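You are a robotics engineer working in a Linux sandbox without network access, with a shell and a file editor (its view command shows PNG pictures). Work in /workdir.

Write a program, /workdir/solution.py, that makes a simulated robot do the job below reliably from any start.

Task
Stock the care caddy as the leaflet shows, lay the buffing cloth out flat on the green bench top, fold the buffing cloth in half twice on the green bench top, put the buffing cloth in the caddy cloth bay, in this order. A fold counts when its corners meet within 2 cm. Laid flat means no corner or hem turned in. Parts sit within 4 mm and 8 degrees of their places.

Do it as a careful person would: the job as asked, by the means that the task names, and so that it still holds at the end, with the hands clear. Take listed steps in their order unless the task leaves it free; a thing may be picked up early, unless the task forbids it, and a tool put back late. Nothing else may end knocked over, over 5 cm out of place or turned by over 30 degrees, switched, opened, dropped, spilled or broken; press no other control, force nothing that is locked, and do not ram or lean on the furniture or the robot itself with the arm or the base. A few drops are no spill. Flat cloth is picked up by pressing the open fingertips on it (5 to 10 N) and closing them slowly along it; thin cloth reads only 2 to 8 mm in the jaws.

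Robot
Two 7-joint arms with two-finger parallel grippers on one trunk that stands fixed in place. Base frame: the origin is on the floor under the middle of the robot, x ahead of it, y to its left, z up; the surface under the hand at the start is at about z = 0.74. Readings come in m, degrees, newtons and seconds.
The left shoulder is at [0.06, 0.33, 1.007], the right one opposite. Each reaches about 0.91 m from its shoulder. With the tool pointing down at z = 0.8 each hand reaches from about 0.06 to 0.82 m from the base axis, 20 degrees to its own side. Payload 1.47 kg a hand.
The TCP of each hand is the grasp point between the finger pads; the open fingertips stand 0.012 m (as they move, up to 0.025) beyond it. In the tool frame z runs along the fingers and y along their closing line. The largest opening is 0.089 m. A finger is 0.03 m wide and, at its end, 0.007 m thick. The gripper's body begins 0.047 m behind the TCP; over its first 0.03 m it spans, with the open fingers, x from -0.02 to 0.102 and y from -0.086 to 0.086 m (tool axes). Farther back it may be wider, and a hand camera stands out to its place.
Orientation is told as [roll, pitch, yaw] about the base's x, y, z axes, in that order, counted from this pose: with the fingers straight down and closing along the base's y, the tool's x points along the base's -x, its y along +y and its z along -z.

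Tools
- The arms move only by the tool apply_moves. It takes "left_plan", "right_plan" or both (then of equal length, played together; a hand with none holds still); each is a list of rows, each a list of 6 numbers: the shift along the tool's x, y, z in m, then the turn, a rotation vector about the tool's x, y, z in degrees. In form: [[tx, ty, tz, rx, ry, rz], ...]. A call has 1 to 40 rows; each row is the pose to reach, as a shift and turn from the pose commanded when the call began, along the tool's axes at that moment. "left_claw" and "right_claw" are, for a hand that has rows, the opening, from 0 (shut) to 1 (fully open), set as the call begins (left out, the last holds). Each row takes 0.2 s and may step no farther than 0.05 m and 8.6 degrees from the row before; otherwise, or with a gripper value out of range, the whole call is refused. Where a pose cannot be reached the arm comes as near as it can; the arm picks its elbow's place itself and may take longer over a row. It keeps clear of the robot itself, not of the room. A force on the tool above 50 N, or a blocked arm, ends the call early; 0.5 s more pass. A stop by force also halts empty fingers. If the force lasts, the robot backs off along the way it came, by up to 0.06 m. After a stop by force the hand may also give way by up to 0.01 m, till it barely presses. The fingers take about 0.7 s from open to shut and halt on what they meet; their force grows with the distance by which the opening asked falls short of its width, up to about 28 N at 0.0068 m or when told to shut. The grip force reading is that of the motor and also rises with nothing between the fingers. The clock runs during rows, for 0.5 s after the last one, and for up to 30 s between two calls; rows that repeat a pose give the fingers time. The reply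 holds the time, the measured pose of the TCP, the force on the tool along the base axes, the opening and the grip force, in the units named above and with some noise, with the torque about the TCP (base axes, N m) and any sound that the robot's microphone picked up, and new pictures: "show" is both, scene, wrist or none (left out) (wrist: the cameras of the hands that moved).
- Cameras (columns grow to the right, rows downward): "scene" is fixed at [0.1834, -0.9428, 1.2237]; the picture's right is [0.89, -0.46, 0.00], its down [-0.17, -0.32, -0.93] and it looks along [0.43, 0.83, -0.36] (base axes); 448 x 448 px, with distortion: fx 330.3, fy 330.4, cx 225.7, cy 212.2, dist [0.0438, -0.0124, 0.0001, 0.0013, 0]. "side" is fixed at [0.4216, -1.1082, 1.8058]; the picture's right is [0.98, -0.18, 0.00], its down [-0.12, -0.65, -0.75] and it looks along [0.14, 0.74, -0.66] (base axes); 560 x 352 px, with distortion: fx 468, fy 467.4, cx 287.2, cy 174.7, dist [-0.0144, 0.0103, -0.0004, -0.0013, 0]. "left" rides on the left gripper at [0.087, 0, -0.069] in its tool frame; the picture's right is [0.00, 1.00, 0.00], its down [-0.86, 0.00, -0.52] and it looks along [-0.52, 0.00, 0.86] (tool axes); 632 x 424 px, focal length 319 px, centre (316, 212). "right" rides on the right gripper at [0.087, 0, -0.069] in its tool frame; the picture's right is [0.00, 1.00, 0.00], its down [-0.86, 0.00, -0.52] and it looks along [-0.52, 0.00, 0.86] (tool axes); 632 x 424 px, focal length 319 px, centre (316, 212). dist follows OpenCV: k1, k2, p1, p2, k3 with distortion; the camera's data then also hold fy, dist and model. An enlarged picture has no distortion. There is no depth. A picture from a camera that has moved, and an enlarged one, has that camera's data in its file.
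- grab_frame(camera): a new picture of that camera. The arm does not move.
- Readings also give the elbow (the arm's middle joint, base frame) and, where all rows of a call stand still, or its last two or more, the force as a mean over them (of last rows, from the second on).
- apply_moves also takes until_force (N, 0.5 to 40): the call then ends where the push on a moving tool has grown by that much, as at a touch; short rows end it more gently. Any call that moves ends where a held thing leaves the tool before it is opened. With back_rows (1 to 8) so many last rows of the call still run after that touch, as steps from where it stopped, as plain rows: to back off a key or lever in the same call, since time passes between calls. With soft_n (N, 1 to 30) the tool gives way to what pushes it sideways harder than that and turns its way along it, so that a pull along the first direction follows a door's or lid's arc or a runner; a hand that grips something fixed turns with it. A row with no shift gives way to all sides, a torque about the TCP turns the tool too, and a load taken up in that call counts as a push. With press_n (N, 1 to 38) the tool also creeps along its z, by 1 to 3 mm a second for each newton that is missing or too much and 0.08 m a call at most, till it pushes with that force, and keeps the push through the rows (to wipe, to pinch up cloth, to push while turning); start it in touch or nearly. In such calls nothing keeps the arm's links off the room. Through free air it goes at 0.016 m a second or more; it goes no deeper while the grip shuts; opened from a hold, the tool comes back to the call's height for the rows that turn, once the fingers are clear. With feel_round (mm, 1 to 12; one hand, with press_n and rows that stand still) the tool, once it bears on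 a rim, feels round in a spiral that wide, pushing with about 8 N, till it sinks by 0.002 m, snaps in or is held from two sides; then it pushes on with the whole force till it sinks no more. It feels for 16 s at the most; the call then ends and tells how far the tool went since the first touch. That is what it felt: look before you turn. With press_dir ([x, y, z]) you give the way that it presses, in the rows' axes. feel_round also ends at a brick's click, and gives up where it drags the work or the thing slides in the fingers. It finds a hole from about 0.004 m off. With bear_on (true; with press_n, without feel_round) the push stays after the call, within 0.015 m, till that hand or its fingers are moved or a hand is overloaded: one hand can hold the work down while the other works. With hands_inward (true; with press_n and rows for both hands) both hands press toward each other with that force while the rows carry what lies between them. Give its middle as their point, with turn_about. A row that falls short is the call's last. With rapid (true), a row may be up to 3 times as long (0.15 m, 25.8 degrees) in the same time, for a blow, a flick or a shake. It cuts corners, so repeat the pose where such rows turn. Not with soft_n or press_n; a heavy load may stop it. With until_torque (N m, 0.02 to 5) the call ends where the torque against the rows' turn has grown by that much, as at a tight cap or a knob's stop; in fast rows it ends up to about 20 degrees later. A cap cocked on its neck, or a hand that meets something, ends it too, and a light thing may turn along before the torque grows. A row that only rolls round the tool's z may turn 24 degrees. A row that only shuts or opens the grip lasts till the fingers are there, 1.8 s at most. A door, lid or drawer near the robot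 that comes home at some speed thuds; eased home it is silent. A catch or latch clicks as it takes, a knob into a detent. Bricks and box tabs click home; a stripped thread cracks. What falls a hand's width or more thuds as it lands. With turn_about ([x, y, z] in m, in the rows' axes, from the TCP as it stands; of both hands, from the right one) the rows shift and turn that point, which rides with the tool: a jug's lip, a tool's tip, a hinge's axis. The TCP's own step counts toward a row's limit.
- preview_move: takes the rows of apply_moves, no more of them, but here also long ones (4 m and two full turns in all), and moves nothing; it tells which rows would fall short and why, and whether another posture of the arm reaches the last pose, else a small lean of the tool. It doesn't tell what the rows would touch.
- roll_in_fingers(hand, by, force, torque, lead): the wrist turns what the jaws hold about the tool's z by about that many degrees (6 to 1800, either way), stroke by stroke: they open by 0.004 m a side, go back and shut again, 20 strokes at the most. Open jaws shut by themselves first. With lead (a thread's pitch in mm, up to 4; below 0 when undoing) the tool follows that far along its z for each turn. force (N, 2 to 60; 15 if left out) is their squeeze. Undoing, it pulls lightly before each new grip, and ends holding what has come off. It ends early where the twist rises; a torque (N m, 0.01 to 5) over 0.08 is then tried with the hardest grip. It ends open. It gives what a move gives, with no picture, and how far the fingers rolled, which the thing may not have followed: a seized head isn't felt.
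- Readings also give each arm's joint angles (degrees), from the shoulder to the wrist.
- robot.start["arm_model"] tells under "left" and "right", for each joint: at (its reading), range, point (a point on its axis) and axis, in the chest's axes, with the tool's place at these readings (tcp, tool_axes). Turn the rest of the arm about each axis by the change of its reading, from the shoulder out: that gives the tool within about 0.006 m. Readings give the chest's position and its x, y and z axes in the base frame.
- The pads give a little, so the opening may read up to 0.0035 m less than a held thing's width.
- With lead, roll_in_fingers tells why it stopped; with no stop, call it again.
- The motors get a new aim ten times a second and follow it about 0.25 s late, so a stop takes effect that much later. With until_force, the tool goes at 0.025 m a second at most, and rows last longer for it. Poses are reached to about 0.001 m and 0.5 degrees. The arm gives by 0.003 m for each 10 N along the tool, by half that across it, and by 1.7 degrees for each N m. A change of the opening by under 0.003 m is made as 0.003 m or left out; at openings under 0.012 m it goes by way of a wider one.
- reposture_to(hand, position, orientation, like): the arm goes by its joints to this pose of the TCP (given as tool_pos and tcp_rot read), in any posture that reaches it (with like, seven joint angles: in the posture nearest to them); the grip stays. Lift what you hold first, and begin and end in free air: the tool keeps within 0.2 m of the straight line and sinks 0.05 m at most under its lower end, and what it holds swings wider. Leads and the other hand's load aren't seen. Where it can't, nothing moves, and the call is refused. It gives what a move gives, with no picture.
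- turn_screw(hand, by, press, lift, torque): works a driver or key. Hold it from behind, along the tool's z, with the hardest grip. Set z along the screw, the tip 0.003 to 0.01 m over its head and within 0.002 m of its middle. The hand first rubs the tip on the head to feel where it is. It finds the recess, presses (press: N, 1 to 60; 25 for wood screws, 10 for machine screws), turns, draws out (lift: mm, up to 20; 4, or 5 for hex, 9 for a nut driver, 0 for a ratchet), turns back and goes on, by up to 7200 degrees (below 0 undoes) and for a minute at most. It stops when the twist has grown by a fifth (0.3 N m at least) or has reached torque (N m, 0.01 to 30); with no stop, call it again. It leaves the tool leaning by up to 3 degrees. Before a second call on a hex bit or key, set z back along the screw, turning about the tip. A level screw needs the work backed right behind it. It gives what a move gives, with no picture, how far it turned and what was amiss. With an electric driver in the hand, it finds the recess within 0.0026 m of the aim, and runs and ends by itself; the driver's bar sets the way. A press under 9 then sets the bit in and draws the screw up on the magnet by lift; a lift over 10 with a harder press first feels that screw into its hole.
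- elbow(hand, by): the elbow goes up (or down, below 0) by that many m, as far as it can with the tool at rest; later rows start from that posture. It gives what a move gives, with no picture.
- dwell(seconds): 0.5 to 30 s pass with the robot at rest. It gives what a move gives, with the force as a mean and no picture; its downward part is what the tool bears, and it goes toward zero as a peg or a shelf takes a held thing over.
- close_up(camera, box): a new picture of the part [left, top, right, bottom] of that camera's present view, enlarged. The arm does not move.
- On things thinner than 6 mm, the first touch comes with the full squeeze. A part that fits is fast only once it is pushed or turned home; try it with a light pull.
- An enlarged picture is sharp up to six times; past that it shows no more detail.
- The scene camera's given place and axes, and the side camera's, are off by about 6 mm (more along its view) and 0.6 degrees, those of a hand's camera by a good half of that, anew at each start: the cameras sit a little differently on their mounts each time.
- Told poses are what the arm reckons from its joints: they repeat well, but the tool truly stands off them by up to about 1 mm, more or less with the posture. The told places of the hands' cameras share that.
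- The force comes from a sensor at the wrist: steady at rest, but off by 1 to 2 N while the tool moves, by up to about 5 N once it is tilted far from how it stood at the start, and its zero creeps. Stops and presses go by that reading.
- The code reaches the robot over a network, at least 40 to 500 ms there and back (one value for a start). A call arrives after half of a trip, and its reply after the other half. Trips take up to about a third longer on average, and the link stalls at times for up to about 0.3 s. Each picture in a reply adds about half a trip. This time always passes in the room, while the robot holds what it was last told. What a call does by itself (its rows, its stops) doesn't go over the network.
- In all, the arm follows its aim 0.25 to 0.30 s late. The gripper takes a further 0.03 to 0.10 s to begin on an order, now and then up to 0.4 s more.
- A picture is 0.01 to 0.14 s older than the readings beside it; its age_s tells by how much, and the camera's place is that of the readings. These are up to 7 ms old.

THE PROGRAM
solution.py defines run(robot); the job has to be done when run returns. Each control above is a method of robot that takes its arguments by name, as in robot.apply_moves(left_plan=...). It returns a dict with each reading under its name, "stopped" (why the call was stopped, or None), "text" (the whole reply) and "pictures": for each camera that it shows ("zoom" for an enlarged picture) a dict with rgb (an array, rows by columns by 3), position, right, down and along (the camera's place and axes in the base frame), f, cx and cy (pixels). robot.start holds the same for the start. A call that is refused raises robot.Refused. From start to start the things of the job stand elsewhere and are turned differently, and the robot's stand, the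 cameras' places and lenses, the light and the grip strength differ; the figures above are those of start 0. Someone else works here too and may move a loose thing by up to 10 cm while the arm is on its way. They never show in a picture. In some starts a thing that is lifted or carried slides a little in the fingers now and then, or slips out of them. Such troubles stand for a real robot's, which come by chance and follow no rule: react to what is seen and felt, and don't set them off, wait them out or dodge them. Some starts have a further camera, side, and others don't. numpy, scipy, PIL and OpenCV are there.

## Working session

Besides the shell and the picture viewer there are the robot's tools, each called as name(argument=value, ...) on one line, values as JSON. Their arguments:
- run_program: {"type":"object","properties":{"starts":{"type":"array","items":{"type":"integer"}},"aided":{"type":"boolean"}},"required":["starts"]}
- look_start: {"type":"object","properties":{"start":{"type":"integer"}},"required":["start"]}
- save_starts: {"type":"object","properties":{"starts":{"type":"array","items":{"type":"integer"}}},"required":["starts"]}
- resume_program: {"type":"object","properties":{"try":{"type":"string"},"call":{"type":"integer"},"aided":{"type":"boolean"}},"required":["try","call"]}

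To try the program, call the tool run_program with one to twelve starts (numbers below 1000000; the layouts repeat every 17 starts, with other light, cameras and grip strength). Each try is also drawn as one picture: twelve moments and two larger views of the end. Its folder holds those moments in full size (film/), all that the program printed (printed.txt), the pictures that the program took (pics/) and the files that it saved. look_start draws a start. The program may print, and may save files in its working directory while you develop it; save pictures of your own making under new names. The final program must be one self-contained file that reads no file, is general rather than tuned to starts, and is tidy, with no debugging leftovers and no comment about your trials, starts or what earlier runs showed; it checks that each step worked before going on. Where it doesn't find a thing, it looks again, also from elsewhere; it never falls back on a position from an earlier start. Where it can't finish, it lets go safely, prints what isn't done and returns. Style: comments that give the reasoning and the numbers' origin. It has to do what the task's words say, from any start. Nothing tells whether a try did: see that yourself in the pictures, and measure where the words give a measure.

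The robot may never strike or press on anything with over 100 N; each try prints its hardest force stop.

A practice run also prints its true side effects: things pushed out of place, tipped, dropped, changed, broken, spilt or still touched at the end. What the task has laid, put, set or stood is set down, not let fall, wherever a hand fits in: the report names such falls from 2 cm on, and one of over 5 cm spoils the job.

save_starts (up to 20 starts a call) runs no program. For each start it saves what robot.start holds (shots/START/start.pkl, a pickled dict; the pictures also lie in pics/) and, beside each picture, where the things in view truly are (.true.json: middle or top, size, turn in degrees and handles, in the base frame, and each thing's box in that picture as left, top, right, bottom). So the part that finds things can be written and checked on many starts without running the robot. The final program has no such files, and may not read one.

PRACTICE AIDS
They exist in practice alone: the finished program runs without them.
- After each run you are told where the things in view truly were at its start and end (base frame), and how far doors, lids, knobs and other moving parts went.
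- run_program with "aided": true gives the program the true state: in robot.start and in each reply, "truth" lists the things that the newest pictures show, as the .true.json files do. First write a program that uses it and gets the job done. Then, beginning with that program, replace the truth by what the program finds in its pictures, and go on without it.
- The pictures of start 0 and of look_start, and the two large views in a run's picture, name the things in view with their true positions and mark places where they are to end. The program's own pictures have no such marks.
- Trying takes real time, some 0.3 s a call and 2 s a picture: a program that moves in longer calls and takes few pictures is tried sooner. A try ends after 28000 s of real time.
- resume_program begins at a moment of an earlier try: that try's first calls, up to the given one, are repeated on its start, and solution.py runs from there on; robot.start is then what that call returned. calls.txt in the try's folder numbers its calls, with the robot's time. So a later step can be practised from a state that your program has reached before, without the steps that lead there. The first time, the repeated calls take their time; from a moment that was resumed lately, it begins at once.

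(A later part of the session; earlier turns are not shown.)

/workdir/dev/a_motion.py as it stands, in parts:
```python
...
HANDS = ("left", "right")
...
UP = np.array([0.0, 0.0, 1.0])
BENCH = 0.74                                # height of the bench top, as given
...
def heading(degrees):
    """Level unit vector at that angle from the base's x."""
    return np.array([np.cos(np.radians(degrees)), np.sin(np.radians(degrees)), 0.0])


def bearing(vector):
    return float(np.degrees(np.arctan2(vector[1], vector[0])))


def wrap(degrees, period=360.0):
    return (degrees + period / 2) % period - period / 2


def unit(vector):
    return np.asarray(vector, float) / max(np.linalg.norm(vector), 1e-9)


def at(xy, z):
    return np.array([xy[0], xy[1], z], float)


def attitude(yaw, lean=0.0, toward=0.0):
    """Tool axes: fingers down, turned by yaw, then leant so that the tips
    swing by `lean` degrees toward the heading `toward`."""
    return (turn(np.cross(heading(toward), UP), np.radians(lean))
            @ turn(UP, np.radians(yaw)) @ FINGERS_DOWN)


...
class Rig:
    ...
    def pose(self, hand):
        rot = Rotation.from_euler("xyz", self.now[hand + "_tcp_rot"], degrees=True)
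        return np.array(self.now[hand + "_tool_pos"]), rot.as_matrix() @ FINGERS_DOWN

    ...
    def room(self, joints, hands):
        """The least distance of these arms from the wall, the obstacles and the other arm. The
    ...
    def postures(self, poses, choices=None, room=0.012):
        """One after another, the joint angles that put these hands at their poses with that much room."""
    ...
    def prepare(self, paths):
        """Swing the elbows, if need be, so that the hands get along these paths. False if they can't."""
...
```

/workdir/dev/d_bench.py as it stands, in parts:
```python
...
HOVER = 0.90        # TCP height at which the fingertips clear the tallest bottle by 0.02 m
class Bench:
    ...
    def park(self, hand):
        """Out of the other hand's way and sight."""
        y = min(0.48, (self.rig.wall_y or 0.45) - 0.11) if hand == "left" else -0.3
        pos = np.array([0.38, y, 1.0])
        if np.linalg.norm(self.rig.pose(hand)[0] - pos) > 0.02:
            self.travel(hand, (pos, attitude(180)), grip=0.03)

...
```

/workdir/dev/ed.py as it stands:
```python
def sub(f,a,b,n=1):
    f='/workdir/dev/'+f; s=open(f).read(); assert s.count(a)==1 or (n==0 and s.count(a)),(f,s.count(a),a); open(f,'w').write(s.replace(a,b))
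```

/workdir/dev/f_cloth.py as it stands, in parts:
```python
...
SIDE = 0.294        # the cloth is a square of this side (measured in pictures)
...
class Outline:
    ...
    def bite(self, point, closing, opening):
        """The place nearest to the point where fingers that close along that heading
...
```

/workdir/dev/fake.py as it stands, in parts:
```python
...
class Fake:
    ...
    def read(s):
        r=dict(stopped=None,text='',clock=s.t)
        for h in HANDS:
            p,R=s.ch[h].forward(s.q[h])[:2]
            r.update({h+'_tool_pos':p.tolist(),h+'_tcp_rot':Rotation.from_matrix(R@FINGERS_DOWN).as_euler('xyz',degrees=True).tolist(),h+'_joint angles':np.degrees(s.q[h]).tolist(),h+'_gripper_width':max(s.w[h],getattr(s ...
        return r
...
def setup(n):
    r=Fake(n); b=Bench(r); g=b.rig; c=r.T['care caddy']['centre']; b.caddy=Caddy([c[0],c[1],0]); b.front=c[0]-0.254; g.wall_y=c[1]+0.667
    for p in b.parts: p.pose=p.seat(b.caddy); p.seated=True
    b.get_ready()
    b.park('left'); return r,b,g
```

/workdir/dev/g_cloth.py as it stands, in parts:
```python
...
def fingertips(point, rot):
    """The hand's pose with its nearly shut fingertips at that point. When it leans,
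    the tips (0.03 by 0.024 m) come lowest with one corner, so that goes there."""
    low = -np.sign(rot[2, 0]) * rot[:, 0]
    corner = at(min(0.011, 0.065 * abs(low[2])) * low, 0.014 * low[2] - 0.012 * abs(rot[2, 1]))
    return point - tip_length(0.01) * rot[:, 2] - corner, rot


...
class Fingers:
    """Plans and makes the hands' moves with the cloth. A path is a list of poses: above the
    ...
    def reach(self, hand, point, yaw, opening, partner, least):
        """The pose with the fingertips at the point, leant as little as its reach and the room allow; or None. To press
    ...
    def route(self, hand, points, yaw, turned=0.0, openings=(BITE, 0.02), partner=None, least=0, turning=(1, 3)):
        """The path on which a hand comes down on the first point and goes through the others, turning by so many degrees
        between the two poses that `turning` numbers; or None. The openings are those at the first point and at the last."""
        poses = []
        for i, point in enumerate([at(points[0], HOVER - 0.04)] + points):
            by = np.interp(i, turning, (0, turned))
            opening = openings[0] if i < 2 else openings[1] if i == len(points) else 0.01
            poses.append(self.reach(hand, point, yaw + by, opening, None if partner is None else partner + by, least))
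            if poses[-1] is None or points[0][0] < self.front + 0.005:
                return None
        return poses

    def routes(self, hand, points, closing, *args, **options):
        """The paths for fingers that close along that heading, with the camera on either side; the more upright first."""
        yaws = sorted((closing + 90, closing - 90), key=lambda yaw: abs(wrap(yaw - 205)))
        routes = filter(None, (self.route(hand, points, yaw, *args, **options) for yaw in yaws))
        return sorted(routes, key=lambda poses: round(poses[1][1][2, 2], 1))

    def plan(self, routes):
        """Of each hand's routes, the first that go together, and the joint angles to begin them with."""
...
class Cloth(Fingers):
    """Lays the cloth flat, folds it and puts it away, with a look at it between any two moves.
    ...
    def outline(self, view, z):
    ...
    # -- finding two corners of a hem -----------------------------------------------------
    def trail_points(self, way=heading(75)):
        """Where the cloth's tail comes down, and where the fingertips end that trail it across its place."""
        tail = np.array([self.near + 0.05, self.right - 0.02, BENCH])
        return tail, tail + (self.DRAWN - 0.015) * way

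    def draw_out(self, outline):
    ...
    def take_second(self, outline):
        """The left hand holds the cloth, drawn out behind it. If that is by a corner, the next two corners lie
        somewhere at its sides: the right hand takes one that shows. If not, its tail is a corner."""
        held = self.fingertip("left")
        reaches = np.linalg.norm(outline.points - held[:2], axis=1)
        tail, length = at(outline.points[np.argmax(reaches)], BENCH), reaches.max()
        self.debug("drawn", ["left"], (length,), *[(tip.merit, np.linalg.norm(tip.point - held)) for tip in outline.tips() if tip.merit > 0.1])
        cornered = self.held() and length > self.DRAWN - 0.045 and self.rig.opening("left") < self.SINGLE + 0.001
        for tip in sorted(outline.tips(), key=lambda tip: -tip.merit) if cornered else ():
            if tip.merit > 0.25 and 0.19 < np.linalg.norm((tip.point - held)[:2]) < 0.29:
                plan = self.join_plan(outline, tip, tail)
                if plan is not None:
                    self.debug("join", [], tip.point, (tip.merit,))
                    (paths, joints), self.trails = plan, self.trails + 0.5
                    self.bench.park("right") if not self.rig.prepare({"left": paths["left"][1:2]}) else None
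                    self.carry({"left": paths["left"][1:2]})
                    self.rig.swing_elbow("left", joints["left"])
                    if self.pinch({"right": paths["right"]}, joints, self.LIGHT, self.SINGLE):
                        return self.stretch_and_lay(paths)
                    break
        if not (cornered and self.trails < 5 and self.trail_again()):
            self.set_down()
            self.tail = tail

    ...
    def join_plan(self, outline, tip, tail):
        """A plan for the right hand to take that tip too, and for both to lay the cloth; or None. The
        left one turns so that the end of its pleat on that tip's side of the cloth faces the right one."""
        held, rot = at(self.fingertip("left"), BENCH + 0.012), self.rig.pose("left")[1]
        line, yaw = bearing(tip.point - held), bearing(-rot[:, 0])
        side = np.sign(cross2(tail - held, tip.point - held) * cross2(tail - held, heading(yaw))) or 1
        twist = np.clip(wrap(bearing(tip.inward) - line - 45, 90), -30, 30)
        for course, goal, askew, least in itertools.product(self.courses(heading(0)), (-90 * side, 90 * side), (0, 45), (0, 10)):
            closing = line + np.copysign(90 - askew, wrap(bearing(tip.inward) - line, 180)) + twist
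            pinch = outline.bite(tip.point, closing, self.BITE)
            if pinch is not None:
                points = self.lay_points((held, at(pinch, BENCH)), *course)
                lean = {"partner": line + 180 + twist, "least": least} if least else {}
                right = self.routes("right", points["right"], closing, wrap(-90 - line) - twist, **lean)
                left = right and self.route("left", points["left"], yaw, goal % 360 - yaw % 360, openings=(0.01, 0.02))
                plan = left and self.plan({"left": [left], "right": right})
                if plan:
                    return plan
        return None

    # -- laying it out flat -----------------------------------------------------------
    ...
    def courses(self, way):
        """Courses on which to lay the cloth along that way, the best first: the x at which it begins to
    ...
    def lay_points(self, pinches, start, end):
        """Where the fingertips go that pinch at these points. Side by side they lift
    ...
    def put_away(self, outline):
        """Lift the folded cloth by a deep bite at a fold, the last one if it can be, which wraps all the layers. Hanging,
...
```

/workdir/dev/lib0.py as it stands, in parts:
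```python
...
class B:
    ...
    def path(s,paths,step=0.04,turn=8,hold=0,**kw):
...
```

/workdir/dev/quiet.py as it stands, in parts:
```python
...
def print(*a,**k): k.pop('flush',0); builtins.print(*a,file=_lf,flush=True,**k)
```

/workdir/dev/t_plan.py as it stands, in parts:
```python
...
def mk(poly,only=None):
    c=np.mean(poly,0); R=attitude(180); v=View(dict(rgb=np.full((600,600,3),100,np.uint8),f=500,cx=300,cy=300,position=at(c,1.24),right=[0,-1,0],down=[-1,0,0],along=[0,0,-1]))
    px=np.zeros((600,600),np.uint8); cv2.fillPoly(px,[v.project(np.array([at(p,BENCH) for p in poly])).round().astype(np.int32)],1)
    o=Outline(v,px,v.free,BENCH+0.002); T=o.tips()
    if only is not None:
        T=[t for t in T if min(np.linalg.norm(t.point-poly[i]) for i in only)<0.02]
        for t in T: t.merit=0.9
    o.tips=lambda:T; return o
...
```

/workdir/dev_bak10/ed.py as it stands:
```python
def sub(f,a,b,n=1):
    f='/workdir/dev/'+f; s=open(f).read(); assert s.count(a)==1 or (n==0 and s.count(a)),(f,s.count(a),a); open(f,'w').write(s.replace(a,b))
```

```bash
                self.wiped.append(([point for point, _ in strokes.values()], outline.area))
                stays = {hand: -heading(way + aside) for hand, (_, way) in strokes.items()}
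                # Tipped a little, the finger that holds bears more than the one that wipes.
                paths = {hand: [(pos, turn(np.cross(UP, stays[hand]), np.radians(0.7)) @ rot) for pos, rot in path]
                         for hand, path in plan[0].items()}
                self.press_on(paths, plan[1], bite=openings[0], press=5)
                self.slide(stays, openings, press=5)
                self.lift_off()
                return True
        return False

    # -- folding and putting away -------------------------------------------------------
    def fold_points(self, hem, goal, taken, layers):
        """Where the fingertips go that take so much at a point of an edge, and lay that point on the goal."""
        way, height = unit(goal - hem), 0.010 + 0.004 * layers
        start, end = at(hem + taken * way, BENCH), at(goal - taken * way, BENCH)
        # An arc of this height keeps the half that is turned over just slack, so that the other half lies still.
        arc = [start + part * (end - start) + 0.357 * np.linalg.norm(end - start) * UP for part in (0.35, 0.65)]
        return [self.scoop_point(hem, way, taken), *arc, end + height * UP, end + (taken + 0.008) * way + (height - 0.002) * UP]

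    def fold(self, plan, ways, taken, outline):
        if self.scoop(plan, ways, taken, 2 ** self.folds):
            way = unit(sum(ways.values()))
            self.moved(outline.centre + SIDE / 4 * way)
            self.folds, self.spines = self.folds + 1, self.spines[:self.folds] + [-way]
            self.rig.prepare(part_of(plan[0], 2, None))
            self.carry(part_of(plan[0], 2, -1))
            self.unroll(plan[0], pat=True)

    def fold_first(self, outline):
        """Both hands take a hem by its corners and lay it on the opposite one; the near hem, if they can."""
        corners, taken = outline.quadrangle()[0], 0.028
        for i in np.argsort(outline.middles()[:, 0]):
            ends = corners[np.array([(i, i - 1, i + 1), (i - 1, i, i - 2)]) % 4]
            routes, ways = {}, {}
            for hand, (corner, other, goal) in zip(HANDS, sorted(ends, key=lambda end: -end[0] @ heading(75))):
                # The fingers stand 2 mm within the side, and end 1.5 mm farther in: a taut hem would not lie down.
                points = self.fold_points(corner + 0.017 * unit(other - corner), goal + 0.0185 * unit(other - corner), taken, 1)
                ways[hand] = unit(goal - corner)
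                routes[hand] = self.routes(hand, points, bearing(ways[hand]), openings=(taken + self.BESIDE, 0.02))
            plan = self.plan(routes)
            if plan is not None:
                self.debug("fold", [], (bearing(ways["left"]) / 1e3,))
                return self.fold(plan, ways, taken, outline)
        raise Failed("the hands cannot get at a hem of the cloth")

    def fold_again(self, outline):
        """One hand takes an end of the strip and lays it on the other end: the right on the left, so that the
        fold faces the caddy. It takes hold nearer to the loose corners than to the first fold, which is stiffer."""
        middles, taken = outline.middles() - self.variant("along", 0.022) * self.spines[0], self.variant("taken2", 0.04)
        ends = sorted(max(middles[0::2], middles[1::2], key=lambda e: np.linalg.norm(e[0] - e[1])), key=lambda p: p[1])
        for hem, goal in (ends, ends[::-1]):
            way = unit(goal - hem)
            # The bend round two layers takes up some of the length.
            points = self.fold_points(hem, goal + self.variant("over", 0.008) * way, taken, 2)
            plan = self.plan_for_one(points, bearing(way), openings=(taken + self.BESIDE, 0.02))
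            if plan is not None:
                self.debug("again", [], hem, (len(plan[0].get("left", ())) / 1e3,))
                return self.fold(plan, dict.fromkeys(plan[0], way), taken, outline)
        raise Failed("neither hand can get at an end of the folded cloth")

    def put_away(self, outline):
        """Lift the folded cloth by a deep bite at a fold, the last one if it can be, which wraps all the layers. Hanging,
        they fan out. So their hems are drawn over the caddy's rim, which combs them together, and trailed into the bay.
        It comes in from the front, where the opening hand stays clear of the bottles."""
        self.bench.check_caddy()
        caddy, corners, middles = self.bench.caddy, outline.quadrangle()[0], outline.middles()
        bay, way = caddy.point(Caddy.BAY, Caddy.BAY_FLOOR), heading(np.degrees(caddy.pose[2]))
        taken = self.variant("taken3", 0.055)
        rim, end, hanging = at(bay - Caddy.BAY_HALF * way, Caddy.TOP), bay + (SIDE / 4 - taken) * way, SIDE / 2 - taken
        comb = rim + (hanging - self.variant("lap", 0.015)) * UP
        for spine in self.spines[::-1]:
            i = np.argmax(middles @ spine)
            edge, out = at(middles[i], BENCH), unit(np.cross(corners[i] - corners[i - 1], UP))
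            points = [self.scoop_point(edge, -out, taken), edge - (taken + 0.02) * out + 0.06 * UP,
                      edge - (taken + 0.06) * out + (hanging + 0.045) * UP, comb - 0.05 * way, comb + 0.04 * way,
                      rim + (hanging + 0.003) * (0.8 * way + 0.6 * UP), end - 0.015 * way + 0.045 * UP, end + taken / 2 * way]
            # It turns when the cloth hangs free.
            plan = self.plan_for_one(points, bearing(out), wrap(bearing(way) - bearing(out)), (taken + self.BESIDE, taken), turning=(3, 4))
            if plan is not None:
                (hand, path), = plan[0].items()
                self.debug("away", [], edge, (len(plan[0].get("left", ())) / 1e3, bearing(out) / 1e3))
                if self.scoop(plan, {hand: -out}, taken, 4):
                    self.moved(bay)
                    self.carry({hand: path[2:-1] + [(path[-1][0] - taken / 2 * way + 0.012 * UP, path[-1][1])]})
                    self.debug("laid", self.holding)
                    self.rig.grip(hand, 0, rows=4, press_n=3)
                    self.slide({hand: -way}, np.linspace(0.005, taken, 4), 3)
                    self.lift_off()
                return
        raise Failed("neither hand has a clear way to the bay")

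    def in_bay(self, outline):
        caddy = self.bench.caddy
        local = (np.c_[outline.points, np.zeros(len(outline.points))] - caddy.point(Caddy.BAY, 0)) @ turn(UP, caddy.pose[2])
        return np.abs(local).max() < Caddy.BAY_HALF + 0.002

    # -- the whole of it ----------------------------------------------------------------
    def advance(self, outline):
        """Make the move that this look calls for. True if none is left."""
        folds = self.folds or 0
        if self.holding:
            self.take_second(outline)
        elif self.neat(outline, folds):
            if folds == 2 and self.in_bay(outline):
                return True
            self.folds = folds
            (self.fold_first, self.fold_again, self.put_away)[folds](outline)
        elif self.in_bay(outline) or not (outline.area > 0.72 * SIDE ** 2 / 2 ** folds and self.wipe(outline)):
            # A fold that came out untidy is opened and laid flat again.
            self.folds = None
            if not self.lay_out(outline):
                self.draw_out(outline)
        return False

    def stow(self):
        for _ in range(self.variant("rounds", 60)):
            try:
                outline = self.look()
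                self.debug("sides", [], outline)
                if self.advance(outline):
                    return
            except (Failed, self.rig.robot.Refused) as trouble:
                print(f"With the cloth: {trouble}.")
                self.set_down()
        self.set_down()
        raise Failed("the cloth is not folded and in its bay")
E
cat > dev/t_plan.py <<'E'
import os
exec(open('/workdir/dev/fake.py').read())
VAR=eval(os.environ.get("VAR","{}")); Cloth.variant=lambda s,k,d:VAR.get(k,d)
def dbg(s,tag,hands,*a):
    if tag in('chose','fold','away','wipe','again','trail','join'): print(' ',tag,*[(np.array(x)*1e3).round().astype(int).tolist() for x in (a if tag=='wipe' else a[-1:])],end='')
    if tag=='stretched': print(' span%.2f'%(s.rig.pose('left')[0][1]-s.rig.pose('right')[0][1]),end='')
    if tag in('shut','scoop','laid','trailed'): print('  ',*[f"{h[0]}:yaw{bearing(-s.rig.pose(h)[1][:,0])%360:.0f} ln{np.degrees(np.arccos(-s.rig.pose(h)[1][2,2])):.0f} sw{np.degrees(Chain.swivel(s.rig.chain[h].forward(s.rig.joints()[h])[2])):.0f}" for h in hands],end='')
Cloth.debug=dbg
def mk(poly,only=None):
    c=np.mean(poly,0); R=attitude(180); v=View(dict(rgb=np.full((600,600,3),100,np.uint8),f=500,cx=300,cy=300,position=at(c,1.24),right=[0,-1,0],down=[-1,0,0],along=[0,0,-1]))
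    px=np.zeros((600,600),np.uint8); cv2.fillPoly(px,[v.project(np.array([at(p,BENCH) for p in poly])).round().astype(np.int32)],1)
    o=Outline(v,px,v.free,BENCH+0.002); T=o.tips()
    if only is not None:
        T=[t for t in T if min(np.linalg.norm(t.point-poly[i]) for i in only)<0.02]
        for t in T: t.merit=0.9
    o.tips=lambda:T; return o
Bench.recheck_caddy=lambda s,v:True; hand_view0=hand_view
def hand_view(rig,hand,reply=None): return hand_view0(rig,hand,reply) if reply else None
W=os.environ.get('W','dlwf')
for n in map(int,sys.argv[1:]):
    r,b,g=setup(n); c=Cloth(b); print('\nstart',n,round(c.front,3),round(c.right,3),b.leaflet,end='')
    def look():
        if not c.holding: b.park('left')
        P=c.viewpoint(c.spot); b.travel('right',P); print(' view',(P[0]+P[1]@CAMERA_AT-c.spot)[:2].round(2),end='')
    def step(name,f,w=0.003):
        t=time.time(); t1=r.t; k=r.rep; print('\n ',name,end=''); r.least=w
        try: look(); x=f()
        except Failed as e: print(' FAILED',e,end=''); c.holding=[]
        else: print(' ->',x,end='')
        print(f' cpu{time.time()-t:.1f} sim{r.t-t1:.0f} rep{r.rep-k}',end='')
    h=at(r.T['buffing cloth']['centre'],BENCH); m=c.middle; S=SIDE/2
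    H=[h+(0.03,0.12,0),h+(-0.06,0.02,0),h+(-0.02,-0.1,0),h+(0.06,-0.02,0)]
    if 'd' in W:
        for k,sd in ((0,1),(1,-1),(2,1),(3,-1),('bay',1)):
            bay=b.caddy.point(Caddy.BAY,BENCH)
            step('draw',lambda:c.draw_out(mk(H,[k]) if k!='bay' else mk([bay+0.07*np.array(v) for v in ((1,1,0),(1,-1,0),(-1,-1,0),(-1,1,0))],[2])))
            if not c.holding: continue
            t,hd=c.trail_points(); u=unit(hd-t); v=np.cross(UP,u)*sd; B=hd-0.22*u+0.11*v
            D=[hd,B,B-0.05*u-0.09*v,t,t+0.15*u-0.03*v]
            for _ in range(k if k!='bay' else 0): step('again',lambda:c.take_second(mk(D,[0])))
            step('join%d'%sd,lambda:c.take_second(mk(D,[1]))); c.set_down()
    C=[m+(-S,S,0),m+(-S,-S,0),m+(S,-S,0),m+(S,S,0)]
    for nm,only in (('near',(0,1)),('far',(2,3)))*('l' in W): step(nm,lambda:c.lay_out(mk(C,only)))
    def rect(t,w,a,b): u=np.cross(w,UP); return [t+i*a/2*w+j*b/2*u for i,j in ((1,1),(1,-1),(-1,-1),(-1,1))]
    def wp(fl):
        o=mk(C); o.flaps=lambda:fl; c.wiped=[]; return c.wipe(o)
    if 'w' in W:
        step('wipefar',lambda:wp([(m+(S-0.08,s*(S-0.04),0),0) for s in (1,-1)]))
        step('wipenear',lambda:wp([(m+(-S+0.06,s*(S-0.04),0),180) for s in (1,-1)]))
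        for i in range(4): step('wipec%d'%i,lambda:wp([(m+0.72*(C[i]-m),bearing(C[i]-m))]))
    if 'f' in W:
      for a in eval(os.environ.get('A','[0]')):
        w=heading(a); c.folds=0; step('fold1',lambda:c.fold_first(mk(rect(m+(float(os.environ.get('DX',0)),0,0),w,SIDE,SIDE))))
        if c.folds==1: step('fold2',lambda:c.fold_again(mk(rect(c.spot,c.spines[0],S,SIDE))),0.006)
        if c.folds==2: step('bay',lambda:c.put_away(mk(rect(c.spot,w,S,S))),0.01)
E
sed -i 's/max(s.w\[h\],0.007)/max(s.w[h],getattr(s,"least",0.007))/' dev/fake.py
time python3 dev/t_plan.py 10 15 2>&1 | cut -c1-250
```

```text
start 10 0.428 0.014 [ 0.885 -0.14   0.232]
  draw view [-0.02 -0.01]  trail [0]   l:yaw345 ln10 sw-33   l:yaw170 ln0 sw-15 -> None cpu1.2 sim29 rep2
  join1 view [-0.03  0.  ]  join [900] FAILED there is no clear way for the right arm cpu4.3 sim15 rep4
  draw view [-0.02 -0.01]  trail [0]   l:yaw78 ln0 sw-29   l:yaw170 ln0 sw-38 -> None cpu0.8 sim30 rep2
  again view [-0.02 -0.01]   l:yaw260 ln0 sw-52 -> None cpu0.5 sim13 rep0
  join-1 view [-0.02 -0.01]  join [900] FAILED there is no clear way for the right arm cpu4.6 sim8 rep0
  draw view [-0.02 -0.01]  trail [0]   l:yaw167 ln0 sw-36   l:yaw170 ln0 sw-31 -> None cpu0.7 sim26 rep0
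  again view [-0.02 -0.01]   l:yaw260 ln0 sw-43 -> None cpu0.5 sim13 rep0
  again view [-0.02 -0.01]   l:yaw80 ln0 sw-25 -> None cpu0.5 sim15 rep0
  join1 view [-0.03  0.  ]  join [900] FAILED there is no clear way for the right arm cpu6.3 sim10 rep1
  draw view [-0.02 -0.01]  trail [0]   l:yaw253 ln0 sw-30   l:yaw170 ln0 sw-18 -> None cpu0.9 sim33 rep3
  again view [-0.03  0.  ]   l:yaw260 ln0 sw-42 -> None cpu0.7 sim17 rep2
  again view [-0.02 -0.01]   l:yaw80 ln0 sw-24 -> None cpu0.6 sim15 rep0
  again view [-0.03  0.  ]   l:yaw215 ln0 sw-40 -> None cpu0.5 sim16 rep1
  join-1 view [-0.02 -0.01]  join [900]   r:yaw238 ln10 sw1 span0.24   l:yaw90 ln0 sw-44 r:yaw225 ln10 sw5 -> None cpu4.4 sim40 rep5
  draw view [-0.03  0.  ]  trail [0]   l:yaw135 ln20 sw-28   l:yaw170 ln0 sw-27 -> None cpu1.7 sim33 rep3
  join1 view [-0.03  0.  ]  join [900] FAILED there is no clear way for the right arm cpu4.6 sim14 rep3
  near view [-0.02 -0.01]  chose [0, 1, 340]   r:yaw270 ln0 sw-3 l:yaw270 ln0 sw-31 span0.27   r:yaw270 ln10 sw-3 l:yaw270 ln0 sw-39 -> True cpu2.1 sim41 rep4
  far view [-0.03  0.  ]  chose [0, -1, 250]   r:yaw270 ln30 sw-16 l:yaw270 ln0 sw-45 span0.27   r:yaw270 ln0 sw-1 l:yaw270 ln0 sw-33 -> True cpu3.6 sim38 rep2
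  wipefar view [-0.03  0.  ]  wipe [682, 268, 0] [682, 54, 0] -> True cpu3.0 sim34 rep4
  wipenear view [-0.03  0.  ]  wipe [528, 268, 180] [528, 54, 180] -> True cpu0.8 sim34 rep4
  wipec0 view [-0.03  0.  ]  wipe [509, 267, 135] -> True cpu1.1 sim29 rep2
  wipec1 view [-0.03  0.  ]  wipe [509, 55, -135] -> True cpu0.5 sim26 rep3
  wipec2 view [-0.03  0.  ]  wipe [721, 55, -45] -> True cpu0.9 sim19 rep1
  wipec3 view [-0.03  0.  ]  wipe [721, 267, 45] -> True cpu1.2 sim23 rep1
  fold1 view [-0.03  0.  ]  fold [0]   l:yaw270 ln2 sw-29 r:yaw270 ln2 sw0   r:yaw271 ln20 sw1 l:yaw270 ln0 sw-43 -> None cpu1.5 sim48 rep7
  fold2 view [-0.02 -0.01]  again [6]   l:yaw180 ln7 sw-35   l:yaw180 ln0 sw-30 -> None cpu2.0 sim40 rep2
  bay view [-0.02 -0.09] FAILED neither hand has a clear way to the bay cpu6.9 sim14 rep2
start 15 0.228 0.064 [0.654 0.028 0.105]
  draw view [ 0.06 -0.05]  trail [0]   l:yaw165 ln0 sw-32   l:yaw170 ln0 sw-25 -> None cpu0.8 sim22 rep1
  join1 view [0.06 0.  ]  join [900] FAILED there is no clear way for the right arm cpu7.3 sim14 rep3
  draw view [ 0.06 -0.08]  trail [0]   l:yaw78 ln0 sw-24   l:yaw170 ln0 sw-43 -> None cpu0.9 sim29 rep2
  again view [ 0.06 -0.08]   l:yaw260 ln0 sw-75 -> None cpu0.5 sim16 rep2
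  join-1 view [0.06 0.  ]  join [900] FAILED there is no clear way for the right arm cpu9.1 sim20 rep6
  draw view [ 0.06 -0.08]  trail [0]   l:yaw167 ln0 sw-43   l:yaw170 ln0 sw-19 -> None cpu0.7 sim29 rep2
  again view [0.06 0.  ]   l:yaw260 ln0 sw-54 -> None cpu0.5 sim17 rep2
  again view [ 0.06 -0.08]   l:yaw80 ln10 sw8 -> None cpu1.2 sim18 rep2
  join1 view [0.06 0.  ]   l:yaw215 ln0 sw-40 -> None cpu13.3 sim18 rep2
  draw view [ 0.06 -0.08]  trail [0]   l:yaw253 ln0 sw-75   l:yaw170 ln0 sw-45 -> None cpu0.9 sim30 rep3
  again view [ 0.06 -0.08]   l:yaw260 ln0 sw-76 -> None cpu0.5 sim16 rep2
  again view [0.06 0.  ]   l:yaw80 ln10 sw-18 -> None cpu1.3 sim19 rep2
  again view [ 0.06 -0.08]   l:yaw215 ln0 sw-77 -> None cpu0.6 sim21 rep4
  join-1 view [0.06 0.  ]  join [900]   BOXED right
   BOXED right
   r:yaw103 ln10 sw-1 span0.25   l:yaw90 ln0 sw-26 r:yaw90 ln10 sw4 -> None cpu10.3 sim41 rep5
  draw view [ 0.06 -0.08]  trail [-45]   l:yaw90 ln10 sw22   l:yaw170 ln0 sw-1 -> None cpu1.8 sim34 rep3
  join1 view [0.06 0.  ]  join [900] FAILED there is no clear way for the right arm cpu7.8 sim20 rep6
  near view [ 0.06 -0.08]  chose [0, 1, 220]   r:yaw270 ln0 sw-1 l:yaw270 ln0 sw-28 span0.27   r:yaw270 ln0 sw4 l:yaw270 ln0 sw-44 -> True cpu3.8 sim41 rep5
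  far view [-0.02 -0.01]  chose [0, -1, 250]   r:yaw270 ln0 sw-0 l:yaw270 ln0 sw-33 span0.27   r:yaw270 ln0 sw-1 l:yaw270 ln0 sw-22 -> True cpu1.8 sim37 rep2
  wipefar view [-0.02 -0.01]  wipe [504, 318, 0] [504, 104, 0] -> True cpu0.7 sim29 rep2
  wipenear view [-0.02 -0.01]  wipe [350, 318, 180] [350, 104, 180] -> True cpu0.6 sim27 rep1
  wipec0 view [-0.02 -0.01]  wipe [331, 317, 135] -> True cpu0.6 sim27 rep1
  wipec1 view [-0.02 -0.01]  wipe [331, 105, -135] -> True cpu0.5 sim26 rep3
  wipec2 view [-0.02 -0.01]  wipe [543, 105, -45] -> True cpu0.4 sim18 rep0
  wipec3 view [-0.02 -0.01]  wipe [543, 317, 45] -> True cpu1.6 sim24 rep2
  fold1 view [ 0.06 -0.08]  fold [0]   l:yaw269 ln20 sw-27 r:yaw270 ln2 sw-1   r:yaw270 ln0 sw1 l:yaw270 ln0 sw-44 -> None cpu1.1 sim41 rep4
  fold2 view [-0.02 -0.01]  again [6]   l:yaw180 ln7 sw-39   l:yaw180 ln0 sw-32 -> None cpu1.5 sim35 rep0
  bay view [-0.02 -0.09]  away [9, -90]   l:yaw180 ln7 sw-36   l:yaw270 ln0 sw-66 -> None cpu1.9 sim48 rep3
real	2m11.798s
user	2m4.450s
sys	0m0.686s
```

```bash
cd /workdir; cat > /tmp/e1.py <<'E'
exec(open('/workdir/dev/ed.py').read())
sub('g_cloth.py','''    def trail_points(self, way=heading(75)):
        """Where the cloth's tail comes down, and where the fingertips end that trail it across its place."""
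        tail = np.array([self.near + 0.05, self.right - 0.02, BENCH])
        return tail, tail + (self.DRAWN - 0.015) * way
''','''    def trail_points(self):
        """Where the cloth's tail comes down, and where the fingertips end that trail it across its place."""
        tail = np.array([max(self.near + 0.08, 0.42), self.right - 0.035, BENCH])
        return tail, tail + (self.DRAWN - 0.015) * heading(83)
''')
sub('g_cloth.py','''                plan = left and self.plan({"left": [left], "right": right})''','''                plan = left and self.plan({"left": [left[1:2] + left[1:]], "right": right})''')
sub('g_cloth.py','''                    self.bench.park("right") if not self.rig.prepare({"left": paths["left"][1:2]}) else None
''','')
E
python3 /tmp/e1.py; time W=d python3 dev/t_plan.py 10 15 2>&1 | cut -c1-250 | grep -v "^  again\|^  draw"
```

```text
start 10 0.428 0.014 [ 0.885 -0.14   0.232]
  join1 view [-0.03  0.  ]  join [900]   r:yaw55 ln30 sw2 span0.24   l:yaw270 ln0 sw-47 r:yaw90 ln10 sw13 -> None cpu24.2 sim37 rep4
  join-1 view [-0.03  0.  ]  join [900]   r:yaw246 ln10 sw4 span0.24   l:yaw90 ln0 sw-38 r:yaw225 ln10 sw10 -> None cpu4.1 sim36 rep2
  join1 view [-0.03  0.  ]  join [900]   r:yaw55 ln30 sw2 span0.24   l:yaw90 ln0 sw-47 r:yaw90 ln10 sw13 -> None cpu24.6 sim41 rep5
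  join-1 view [-0.03  0.  ]  join [900]   r:yaw246 ln10 sw-2 span0.24   l:yaw90 ln0 sw-39 r:yaw225 ln10 sw4 -> None cpu3.9 sim46 rep8
  join1 view [-0.03  0.  ]  join [900]   r:yaw55 ln30 sw2 span0.24   l:yaw270 ln0 sw-41 r:yaw90 ln10 sw13 -> None cpu25.5 sim37 rep4
start 15 0.228 0.064 [0.654 0.028 0.105]
  join1 view [0.06 0.03]   l:yaw260 ln0 sw-53 -> None cpu14.4 sim15 rep1
  join-1 view [0.06 0.03]  join [900]   r:yaw111 ln10 sw4 span0.25   l:yaw90 ln0 sw-24 r:yaw90 ln10 sw8 -> None cpu6.3 sim36 rep2
  join1 view [ 0.06 -0.08]   l:yaw215 ln0 sw-64 -> None cpu14.3 sim17 rep2
  join-1 view [0.06 0.03]  join [900]   r:yaw111 ln10 sw4 span0.25   l:yaw90 ln0 sw-31 r:yaw90 ln10 sw8 -> None cpu5.8 sim35 rep2
  join1 view [0.06 0.03]   l:yaw260 ln0 sw-57 -> None cpu14.5 sim25 rep6
real	2m36.367s
user	2m34.583s
sys	0m0.413s
```

```bash
cd /workdir; cat > /tmp/t.py <<'E'
import sys; sys.argv=['x']; exec(open('/workdir/dev/t_plan.py').read())
for n in (10,15,0):
  r,b,g=setup(n); c=Cloth(b); r.least=0.003; b.park('right')
  t,hd=c.trail_points(); u=unit(hd-t); print(n,t,hd)
  for lyaw in (170,260,80):
    for sd in (1,-1):
      pinch=hd-0.21*u+0.08*sd*np.cross(UP,u); line=bearing(pinch-hd)
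      for lean in (0,):
        L=fingertips(at(hd,BENCH+0.012),attitude(lyaw,lean,line))
        out=[]
        for yaw in (line,line+180):
          for z in (0,0.05,0.12):
            R=c.reach('right',pinch+z*UP,yaw,0.045,None,0)
            best=-1 if R is None else max([g.room(J,HANDS) for J in g.postures({'left':L,'right':R},room=-1)]+[-1])
            out.append(round(best,3))
        print(lyaw,sd,round(line),out)
E
time python3 /tmp/t.py
```

```text
10 [ 0.548 -0.021  0.74 ] [0.591 0.332 0.74 ]
170 1 -118 [np.float64(0.027), np.float64(0.019), np.float64(-0.029), np.float64(0.057), -1, -1]
170 -1 -76 [np.float64(0.055), np.float64(0.034), np.float64(0.011), np.float64(0.057), np.float64(0.057), np.float64(0.057)]
260 1 -118 [np.float64(0.02), np.float64(0.019), np.float64(-0.029), np.float64(0.02), -1, -1]
260 -1 -76 [np.float64(0.02), np.float64(0.02), np.float64(0.011), np.float64(0.02), np.float64(0.02), np.float64(0.02)]
80 1 -118 [np.float64(-0.005), np.float64(-0.008), np.float64(-0.029), np.float64(0.073), -1, -1]
80 -1 -76 [np.float64(0.022), np.float64(-0.002), np.float64(0.011), np.float64(0.073), np.float64(0.052), np.float64(0.057)]
15 [0.42  0.029 0.74 ] [0.463 0.382 0.74 ]
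170 1 -118 [np.float64(0.02), np.float64(0.012), np.float64(-0.034), -1, -1, -1]
170 -1 -76 [np.float64(0.027), np.float64(0.031), np.float64(0.003), np.float64(0.057), np.float64(0.052), np.float64(0.042)]
260 1 -118 [np.float64(0.02), np.float64(0.012), np.float64(-0.034), -1, -1, -1]
260 -1 -76 [np.float64(0.02), np.float64(0.02), np.float64(0.003), np.float64(0.02), np.float64(0.02), np.float64(0.02)]
80 1 -118 [np.float64(-0.005), np.float64(-0.008), np.float64(-0.034), -1, -1, -1]
80 -1 -76 [np.float64(0.004), np.float64(0.003), np.float64(0.003), np.float64(0.043), np.float64(0.05), np.float64(0.042)]
0 [ 0.42  -0.021  0.74 ] [0.463 0.332 0.74 ]
170 1 -118 [np.float64(0.023), np.float64(0.015), np.float64(-0.032), np.float64(0.057), -1, -1]
170 -1 -76 [np.float64(0.027), np.float64(0.032), np.float64(0.012), np.float64(0.057), np.float64(0.057), np.float64(0.052)]
260 1 -118 [np.float64(0.02), np.float64(0.015), np.float64(-0.032), np.float64(0.02), -1, -1]
260 -1 -76 [np.float64(0.02), np.float64(0.02), np.float64(0.012), np.float64(0.02), np.float64(0.02), np.float64(0.02)]
80 1 -118 [np.float64(-0.004), np.float64(-0.008), np.float64(-0.032), np.float64(0.073), -1, -1]
80 -1 -76 [np.float64(0.005), np.float64(0.003), np.float64(0.012), np.float64(0.043), np.float64(0.05), np.float64(0.052)]
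real	0m17.762s
user	0m17.068s
sys	0m0.423s
```

```bash
cd /workdir; cat > /tmp/e1.py <<'E'
exec(open('/workdir/dev/ed.py').read())
sub('g_cloth.py','''        for i, point in enumerate([at(points[0], HOVER - 0.04)] + points):''','''        aside = (0, -0.07 * (hand == "right" and "left" in self.holding), 0)     # from under the left forearm
        for i, point in enumerate([at(points[0], HOVER - 0.04) + aside] + points):''')
sub('g_cloth.py','''        for course, goal, askew, least in itertools.product(self.courses(heading(0)), (-90 * side, 90 * side), (0, 45), (0, 10)):
            closing = line + np.copysign(90 - askew, wrap(bearing(tip.inward) - line, 180)) + twist
            pinch = outline.bite(tip.point, closing, self.BITE)
            if pinch is not None:
                points = self.lay_points((held, at(pinch, BENCH)), *course)
                lean = {"partner": line + 180 + twist, "least": least} if least else {}
                right = self.routes("right", points["right"], closing, wrap(-90 - line) - twist, **lean)
                left = right and self.route("left", points["left"], yaw, goal % 360 - yaw % 360, openings=(0.01, 0.02))
                plan = left and self.plan({"left": [left[1:2] + left[1:]], "right": right})
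                if plan:
                    return plan
        return None
''','''        for askew, least in itertools.product((0, 45), (0, 10)):
            closing = line + np.copysign(90 - askew, wrap(bearing(tip.inward) - line, 180)) + twist
            pinch, lean = outline.bite(tip.point, closing, self.BITE), {"partner": line + 180 + twist, "least": least} if least else {}
            if pinch is None or not self.plan({"left": [[self.rig.pose("left")] * 2], "right": self.routes("right", [at(pinch, BENCH)], closing, **lean)}):
                continue
            for course in self.courses(heading(0))[:3]:
                points = self.lay_points((held, at(pinch, BENCH)), *course)
                right = self.routes("right", points["right"], closing, wrap(-90 - line) - twist, **lean)
                left = (self.route("left", points["left"], yaw, 180 + way - yaw % 360, (0.01, 0.02)) for way in (90 * side, -90 * side))
                plan = right and self.plan({"left": [path[1:2] + path[1:] for path in left if path], "right": right})
                if plan:
                    return plan
        return None
''')
E
python3 /tmp/e1.py; time W=d python3 dev/t_plan.py 10 15 0 2>&1 | cut -c1-250 | grep -v "^  again\|^  draw"
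```

```text
start 10 0.428 0.014 [ 0.885 -0.14   0.232]
  join1 view [-0.03  0.  ]  join [900]   r:yaw235 ln0 sw1 span0.25   l:yaw270 ln0 sw-51 r:yaw270 ln10 sw-1 -> None cpu1.9 sim35 rep3
  join-1 view [-0.03  0.  ]  join [900]   r:yaw291 ln10 sw2 span0.25   l:yaw270 ln0 sw-51 r:yaw270 ln10 sw9 -> None cpu2.8 sim38 rep4
  join1 view [-0.03  0.  ]  join [900]   r:yaw280 ln0 sw4 span0.24   l:yaw90 ln0 sw-51 r:yaw315 ln10 sw3 -> None cpu5.2 sim37 rep4
  join-1 view [-0.03  0.  ]  join [900]   r:yaw291 ln10 sw-5 span0.25   l:yaw270 ln0 sw-43 r:yaw270 ln10 sw3 -> None cpu2.6 sim41 rep6
  join1 view [-0.03  0.  ]  join [900]   r:yaw235 ln0 sw-2 span0.25   l:yaw270 ln0 sw-44 r:yaw270 ln10 sw-4 -> None cpu2.1 sim32 rep2
start 15 0.228 0.064 [0.654 0.028 0.105]
  join1 view [0.06 0.03]  join [900]   r:yaw235 ln10 sw-1 span0.24   l:yaw270 ln0 sw-59 r:yaw270 ln10 sw-2 -> None cpu4.6 sim30 rep1
  join-1 view [0.06 0.03]  join [900]   r:yaw291 ln0 sw-0 span0.25   l:yaw270 ln0 sw-34 r:yaw270 ln0 sw3 -> None cpu3.4 sim41 rep7
  join1 view [ 0.06 -0.08]  join [900]   r:yaw235 ln10 sw-0 span0.24   l:yaw270 ln0 sw-85 r:yaw270 ln10 sw-1 -> None cpu4.4 sim33 rep2
  join-1 view [0.06 0.03]  join [900]   r:yaw291 ln0 sw-0 span0.25   l:yaw270 ln0 sw-49 r:yaw270 ln0 sw3 -> None cpu3.2 sim41 rep7
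  join1 view [0.06 0.03]  join [900]   r:yaw235 ln10 sw-1 span0.24   l:yaw270 ln0 sw-63 r:yaw270 ln10 sw-2 -> None cpu4.7 sim42 rep7
start 0 0.278 0.014 [ 0.762 -0.12   0.247]
  join1 view [0.06 0.  ]  join [900]   r:yaw235 ln0 sw-1 span0.25   l:yaw270 ln0 sw-67 r:yaw270 ln0 sw1 -> None cpu2.5 sim29 rep1
  join-1 view [0.06 0.  ]  join [900]   r:yaw291 ln0 sw-4 span0.25   l:yaw270 ln0 sw-38 r:yaw270 ln0 sw-1 -> None cpu2.2 sim41 rep6
  join1 view [0.06 0.  ]  join [900]   r:yaw280 ln0 sw2 span0.24   l:yaw90 ln0 sw-33 r:yaw315 ln0 sw5 -> None cpu3.0 sim31 rep2
  join-1 view [0.06 0.  ]  join [900]   r:yaw291 ln0 sw-4 span0.25   l:yaw270 ln0 sw-50 r:yaw270 ln0 sw-1 -> None cpu2.3 sim41 rep6
real	1m15.768s
user	1m14.951s
sys	0m0.474s
```

```bash
cd /workdir; cat > /tmp/t.py <<'E'
import sys; sys.argv=['x']; exec(open('/workdir/dev/t_plan.py').read())
_r=Fingers.reach
def reach(s,hand,point,yaw,*a):
    p=_r(s,hand,point,yaw,*a); print('\n    ' if point[2]==HOVER-0.04 else '',hand[0] if point[2]==HOVER-0.04 else '',point.round(2)[:2],round(yaw%360),'X' if p is None else round(np.degrees(np.arccos(-p[1][2,2]))),end=''); return p
def rect(t,w,a,b): u=np.cross(w,UP); return [t+i*a/2*w+j*b/2*u for i,j in ((1,1),(1,-1),(-1,-1),(-1,1))]
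for n in (10,):
  r,b,g=setup(n); c=Cloth(b); r.least=0.01; Fingers.reach=reach; S=SIDE/2
  for dy,sp in ((S/2,-1),(-S/2,1)):
    c.folds=2; c.spines=[heading(180),sp*heading(90)]
    try: c.put_away(mk(rect(c.middle+(S/2,dy,0),heading(0),S,S)))
    except Failed as e: print(e)
    print('\n----')
E
time python3 /tmp/t.py
```

```text
     r [0.69 0.18] 180 30  [0.69 0.18] 180 40  [0.69 0.24] 180 40  [0.69 0.28] 180 X
     r [0.69 0.18] 0 X
     l [0.69 0.18] 180 0  [0.69 0.18] 180 0  [0.69 0.24] 180 0  [0.69 0.28] 180 0  [ 0.54 -0.14] 270 0  [ 0.63 -0.14] 270 10  [ 0.66 -0.14] 270 20  [ 0.69 -0.14] 270 20  [ 0.73 -0.14] 270 X
     l [0.69 0.18] 0 40  [0.69 0.18] 0 40  [0.69 0.24] 0 30  [0.69 0.28] 0 40  [ 0.54 -0.14] 90 0  [ 0.63 -0.14] 90 10  [ 0.66 -0.14] 90 20  [ 0.69 -0.14] 90 20  [ 0.73 -0.14] 90 X
     r [0.64 0.23] 270 30  [0.64 0.23] 270 40  [0.69 0.23] 270 40  [0.73 0.23] 270 X
     r [0.64 0.23] 90 30  [0.64 0.23] 90 40  [0.69 0.23] 90 40  [0.73 0.23] 90 X
     l [0.64 0.23] 270 0  [0.64 0.23] 270 0  [0.69 0.23] 270 0  [0.73 0.23] 270 0  [ 0.54 -0.14] 90 0  [ 0.63 -0.14] 90 10  [ 0.66 -0.14] 90 20  [ 0.69 -0.14] 90 20  [ 0.73 -0.14] 90 X
     l [0.64 0.23] 90 0  [0.64 0.23] 90 0  [0.69 0.23] 90 0  [0.73 0.23] 90 0  [ 0.54 -0.14] 270 0  [ 0.63 -0.14] 270 10  [ 0.66 -0.14] 270 20  [ 0.69 -0.14] 270 20  [ 0.73 -0.14] 270 Xneither hand has a clear way to the bay

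----

     r [0.69 0.14] 180 20  [0.69 0.14] 180 30  [0.69 0.09] 180 10  [0.69 0.05] 180 10  [ 0.54 -0.14] 90 0  [ 0.63 -0.14] 90 0  [ 0.66 -0.14] 90 0  [ 0.69 -0.14] 90 0  [ 0.73 -0.14] 90 X
     r [0.69 0.14] 0 X
     l [0.69 0.14] 180 0  [0.69 0.14] 180 0  [0.69 0.09] 180 0  [0.69 0.05] 180 0  [ 0.54 -0.14] 90 0  [ 0.63 -0.14] 90 10  [ 0.66 -0.14] 90 20  [ 0.69 -0.14] 90 20  [ 0.73 -0.14] 90 X
     l [0.69 0.14] 0 40  [0.69 0.14] 0 40  [0.69 0.09] 0 40  [0.69 0.05] 0 X
     r [0.64 0.09] 270 10  [0.64 0.09] 270 0  [0.69 0.09] 270 10  [0.73 0.09] 270 20  [ 0.54 -0.14] 90 0  [ 0.63 -0.14] 90 0  [ 0.66 -0.14] 90 0  [ 0.69 -0.14] 90 0  [ 0.73 -0.14] 90 X
     r [0.64 0.09] 90 10  [0.64 0.09] 90 0  [0.69 0.09] 90 10  [0.73 0.09] 90 20  [ 0.54 -0.14] 270 0  [ 0.63 -0.14] 270 0  [ 0.66 -0.14] 270 0  [ 0.69 -0.14] 270 0  [ 0.73 -0.14] 270 0
     l [0.64 0.09] 270 0  [0.64 0.09] 270 0  [0.69 0.09] 270 0  [0.73 0.09] 270 10  [ 0.54 -0.14] 90 0  [ 0.63 -0.14] 90 10  [ 0.66 -0.14] 90 20  [ 0.69 -0.14] 90 20  [ 0.73 -0.14] 90 X
     l [0.64 0.09] 90 0  [0.64 0.09] 90 0  [0.69 0.09] 90 0  [0.73 0.09] 90 10  [ 0.54 -0.14] 270 0  [ 0.63 -0.14] 270 10  [ 0.66 -0.14] 270 20  [ 0.69 -0.14] 270 20  [ 0.73 -0.14] 270 Xneither hand has a clear way to the bay

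----
real	0m10.931s
user	0m10.930s
sys	0m0.174s
```

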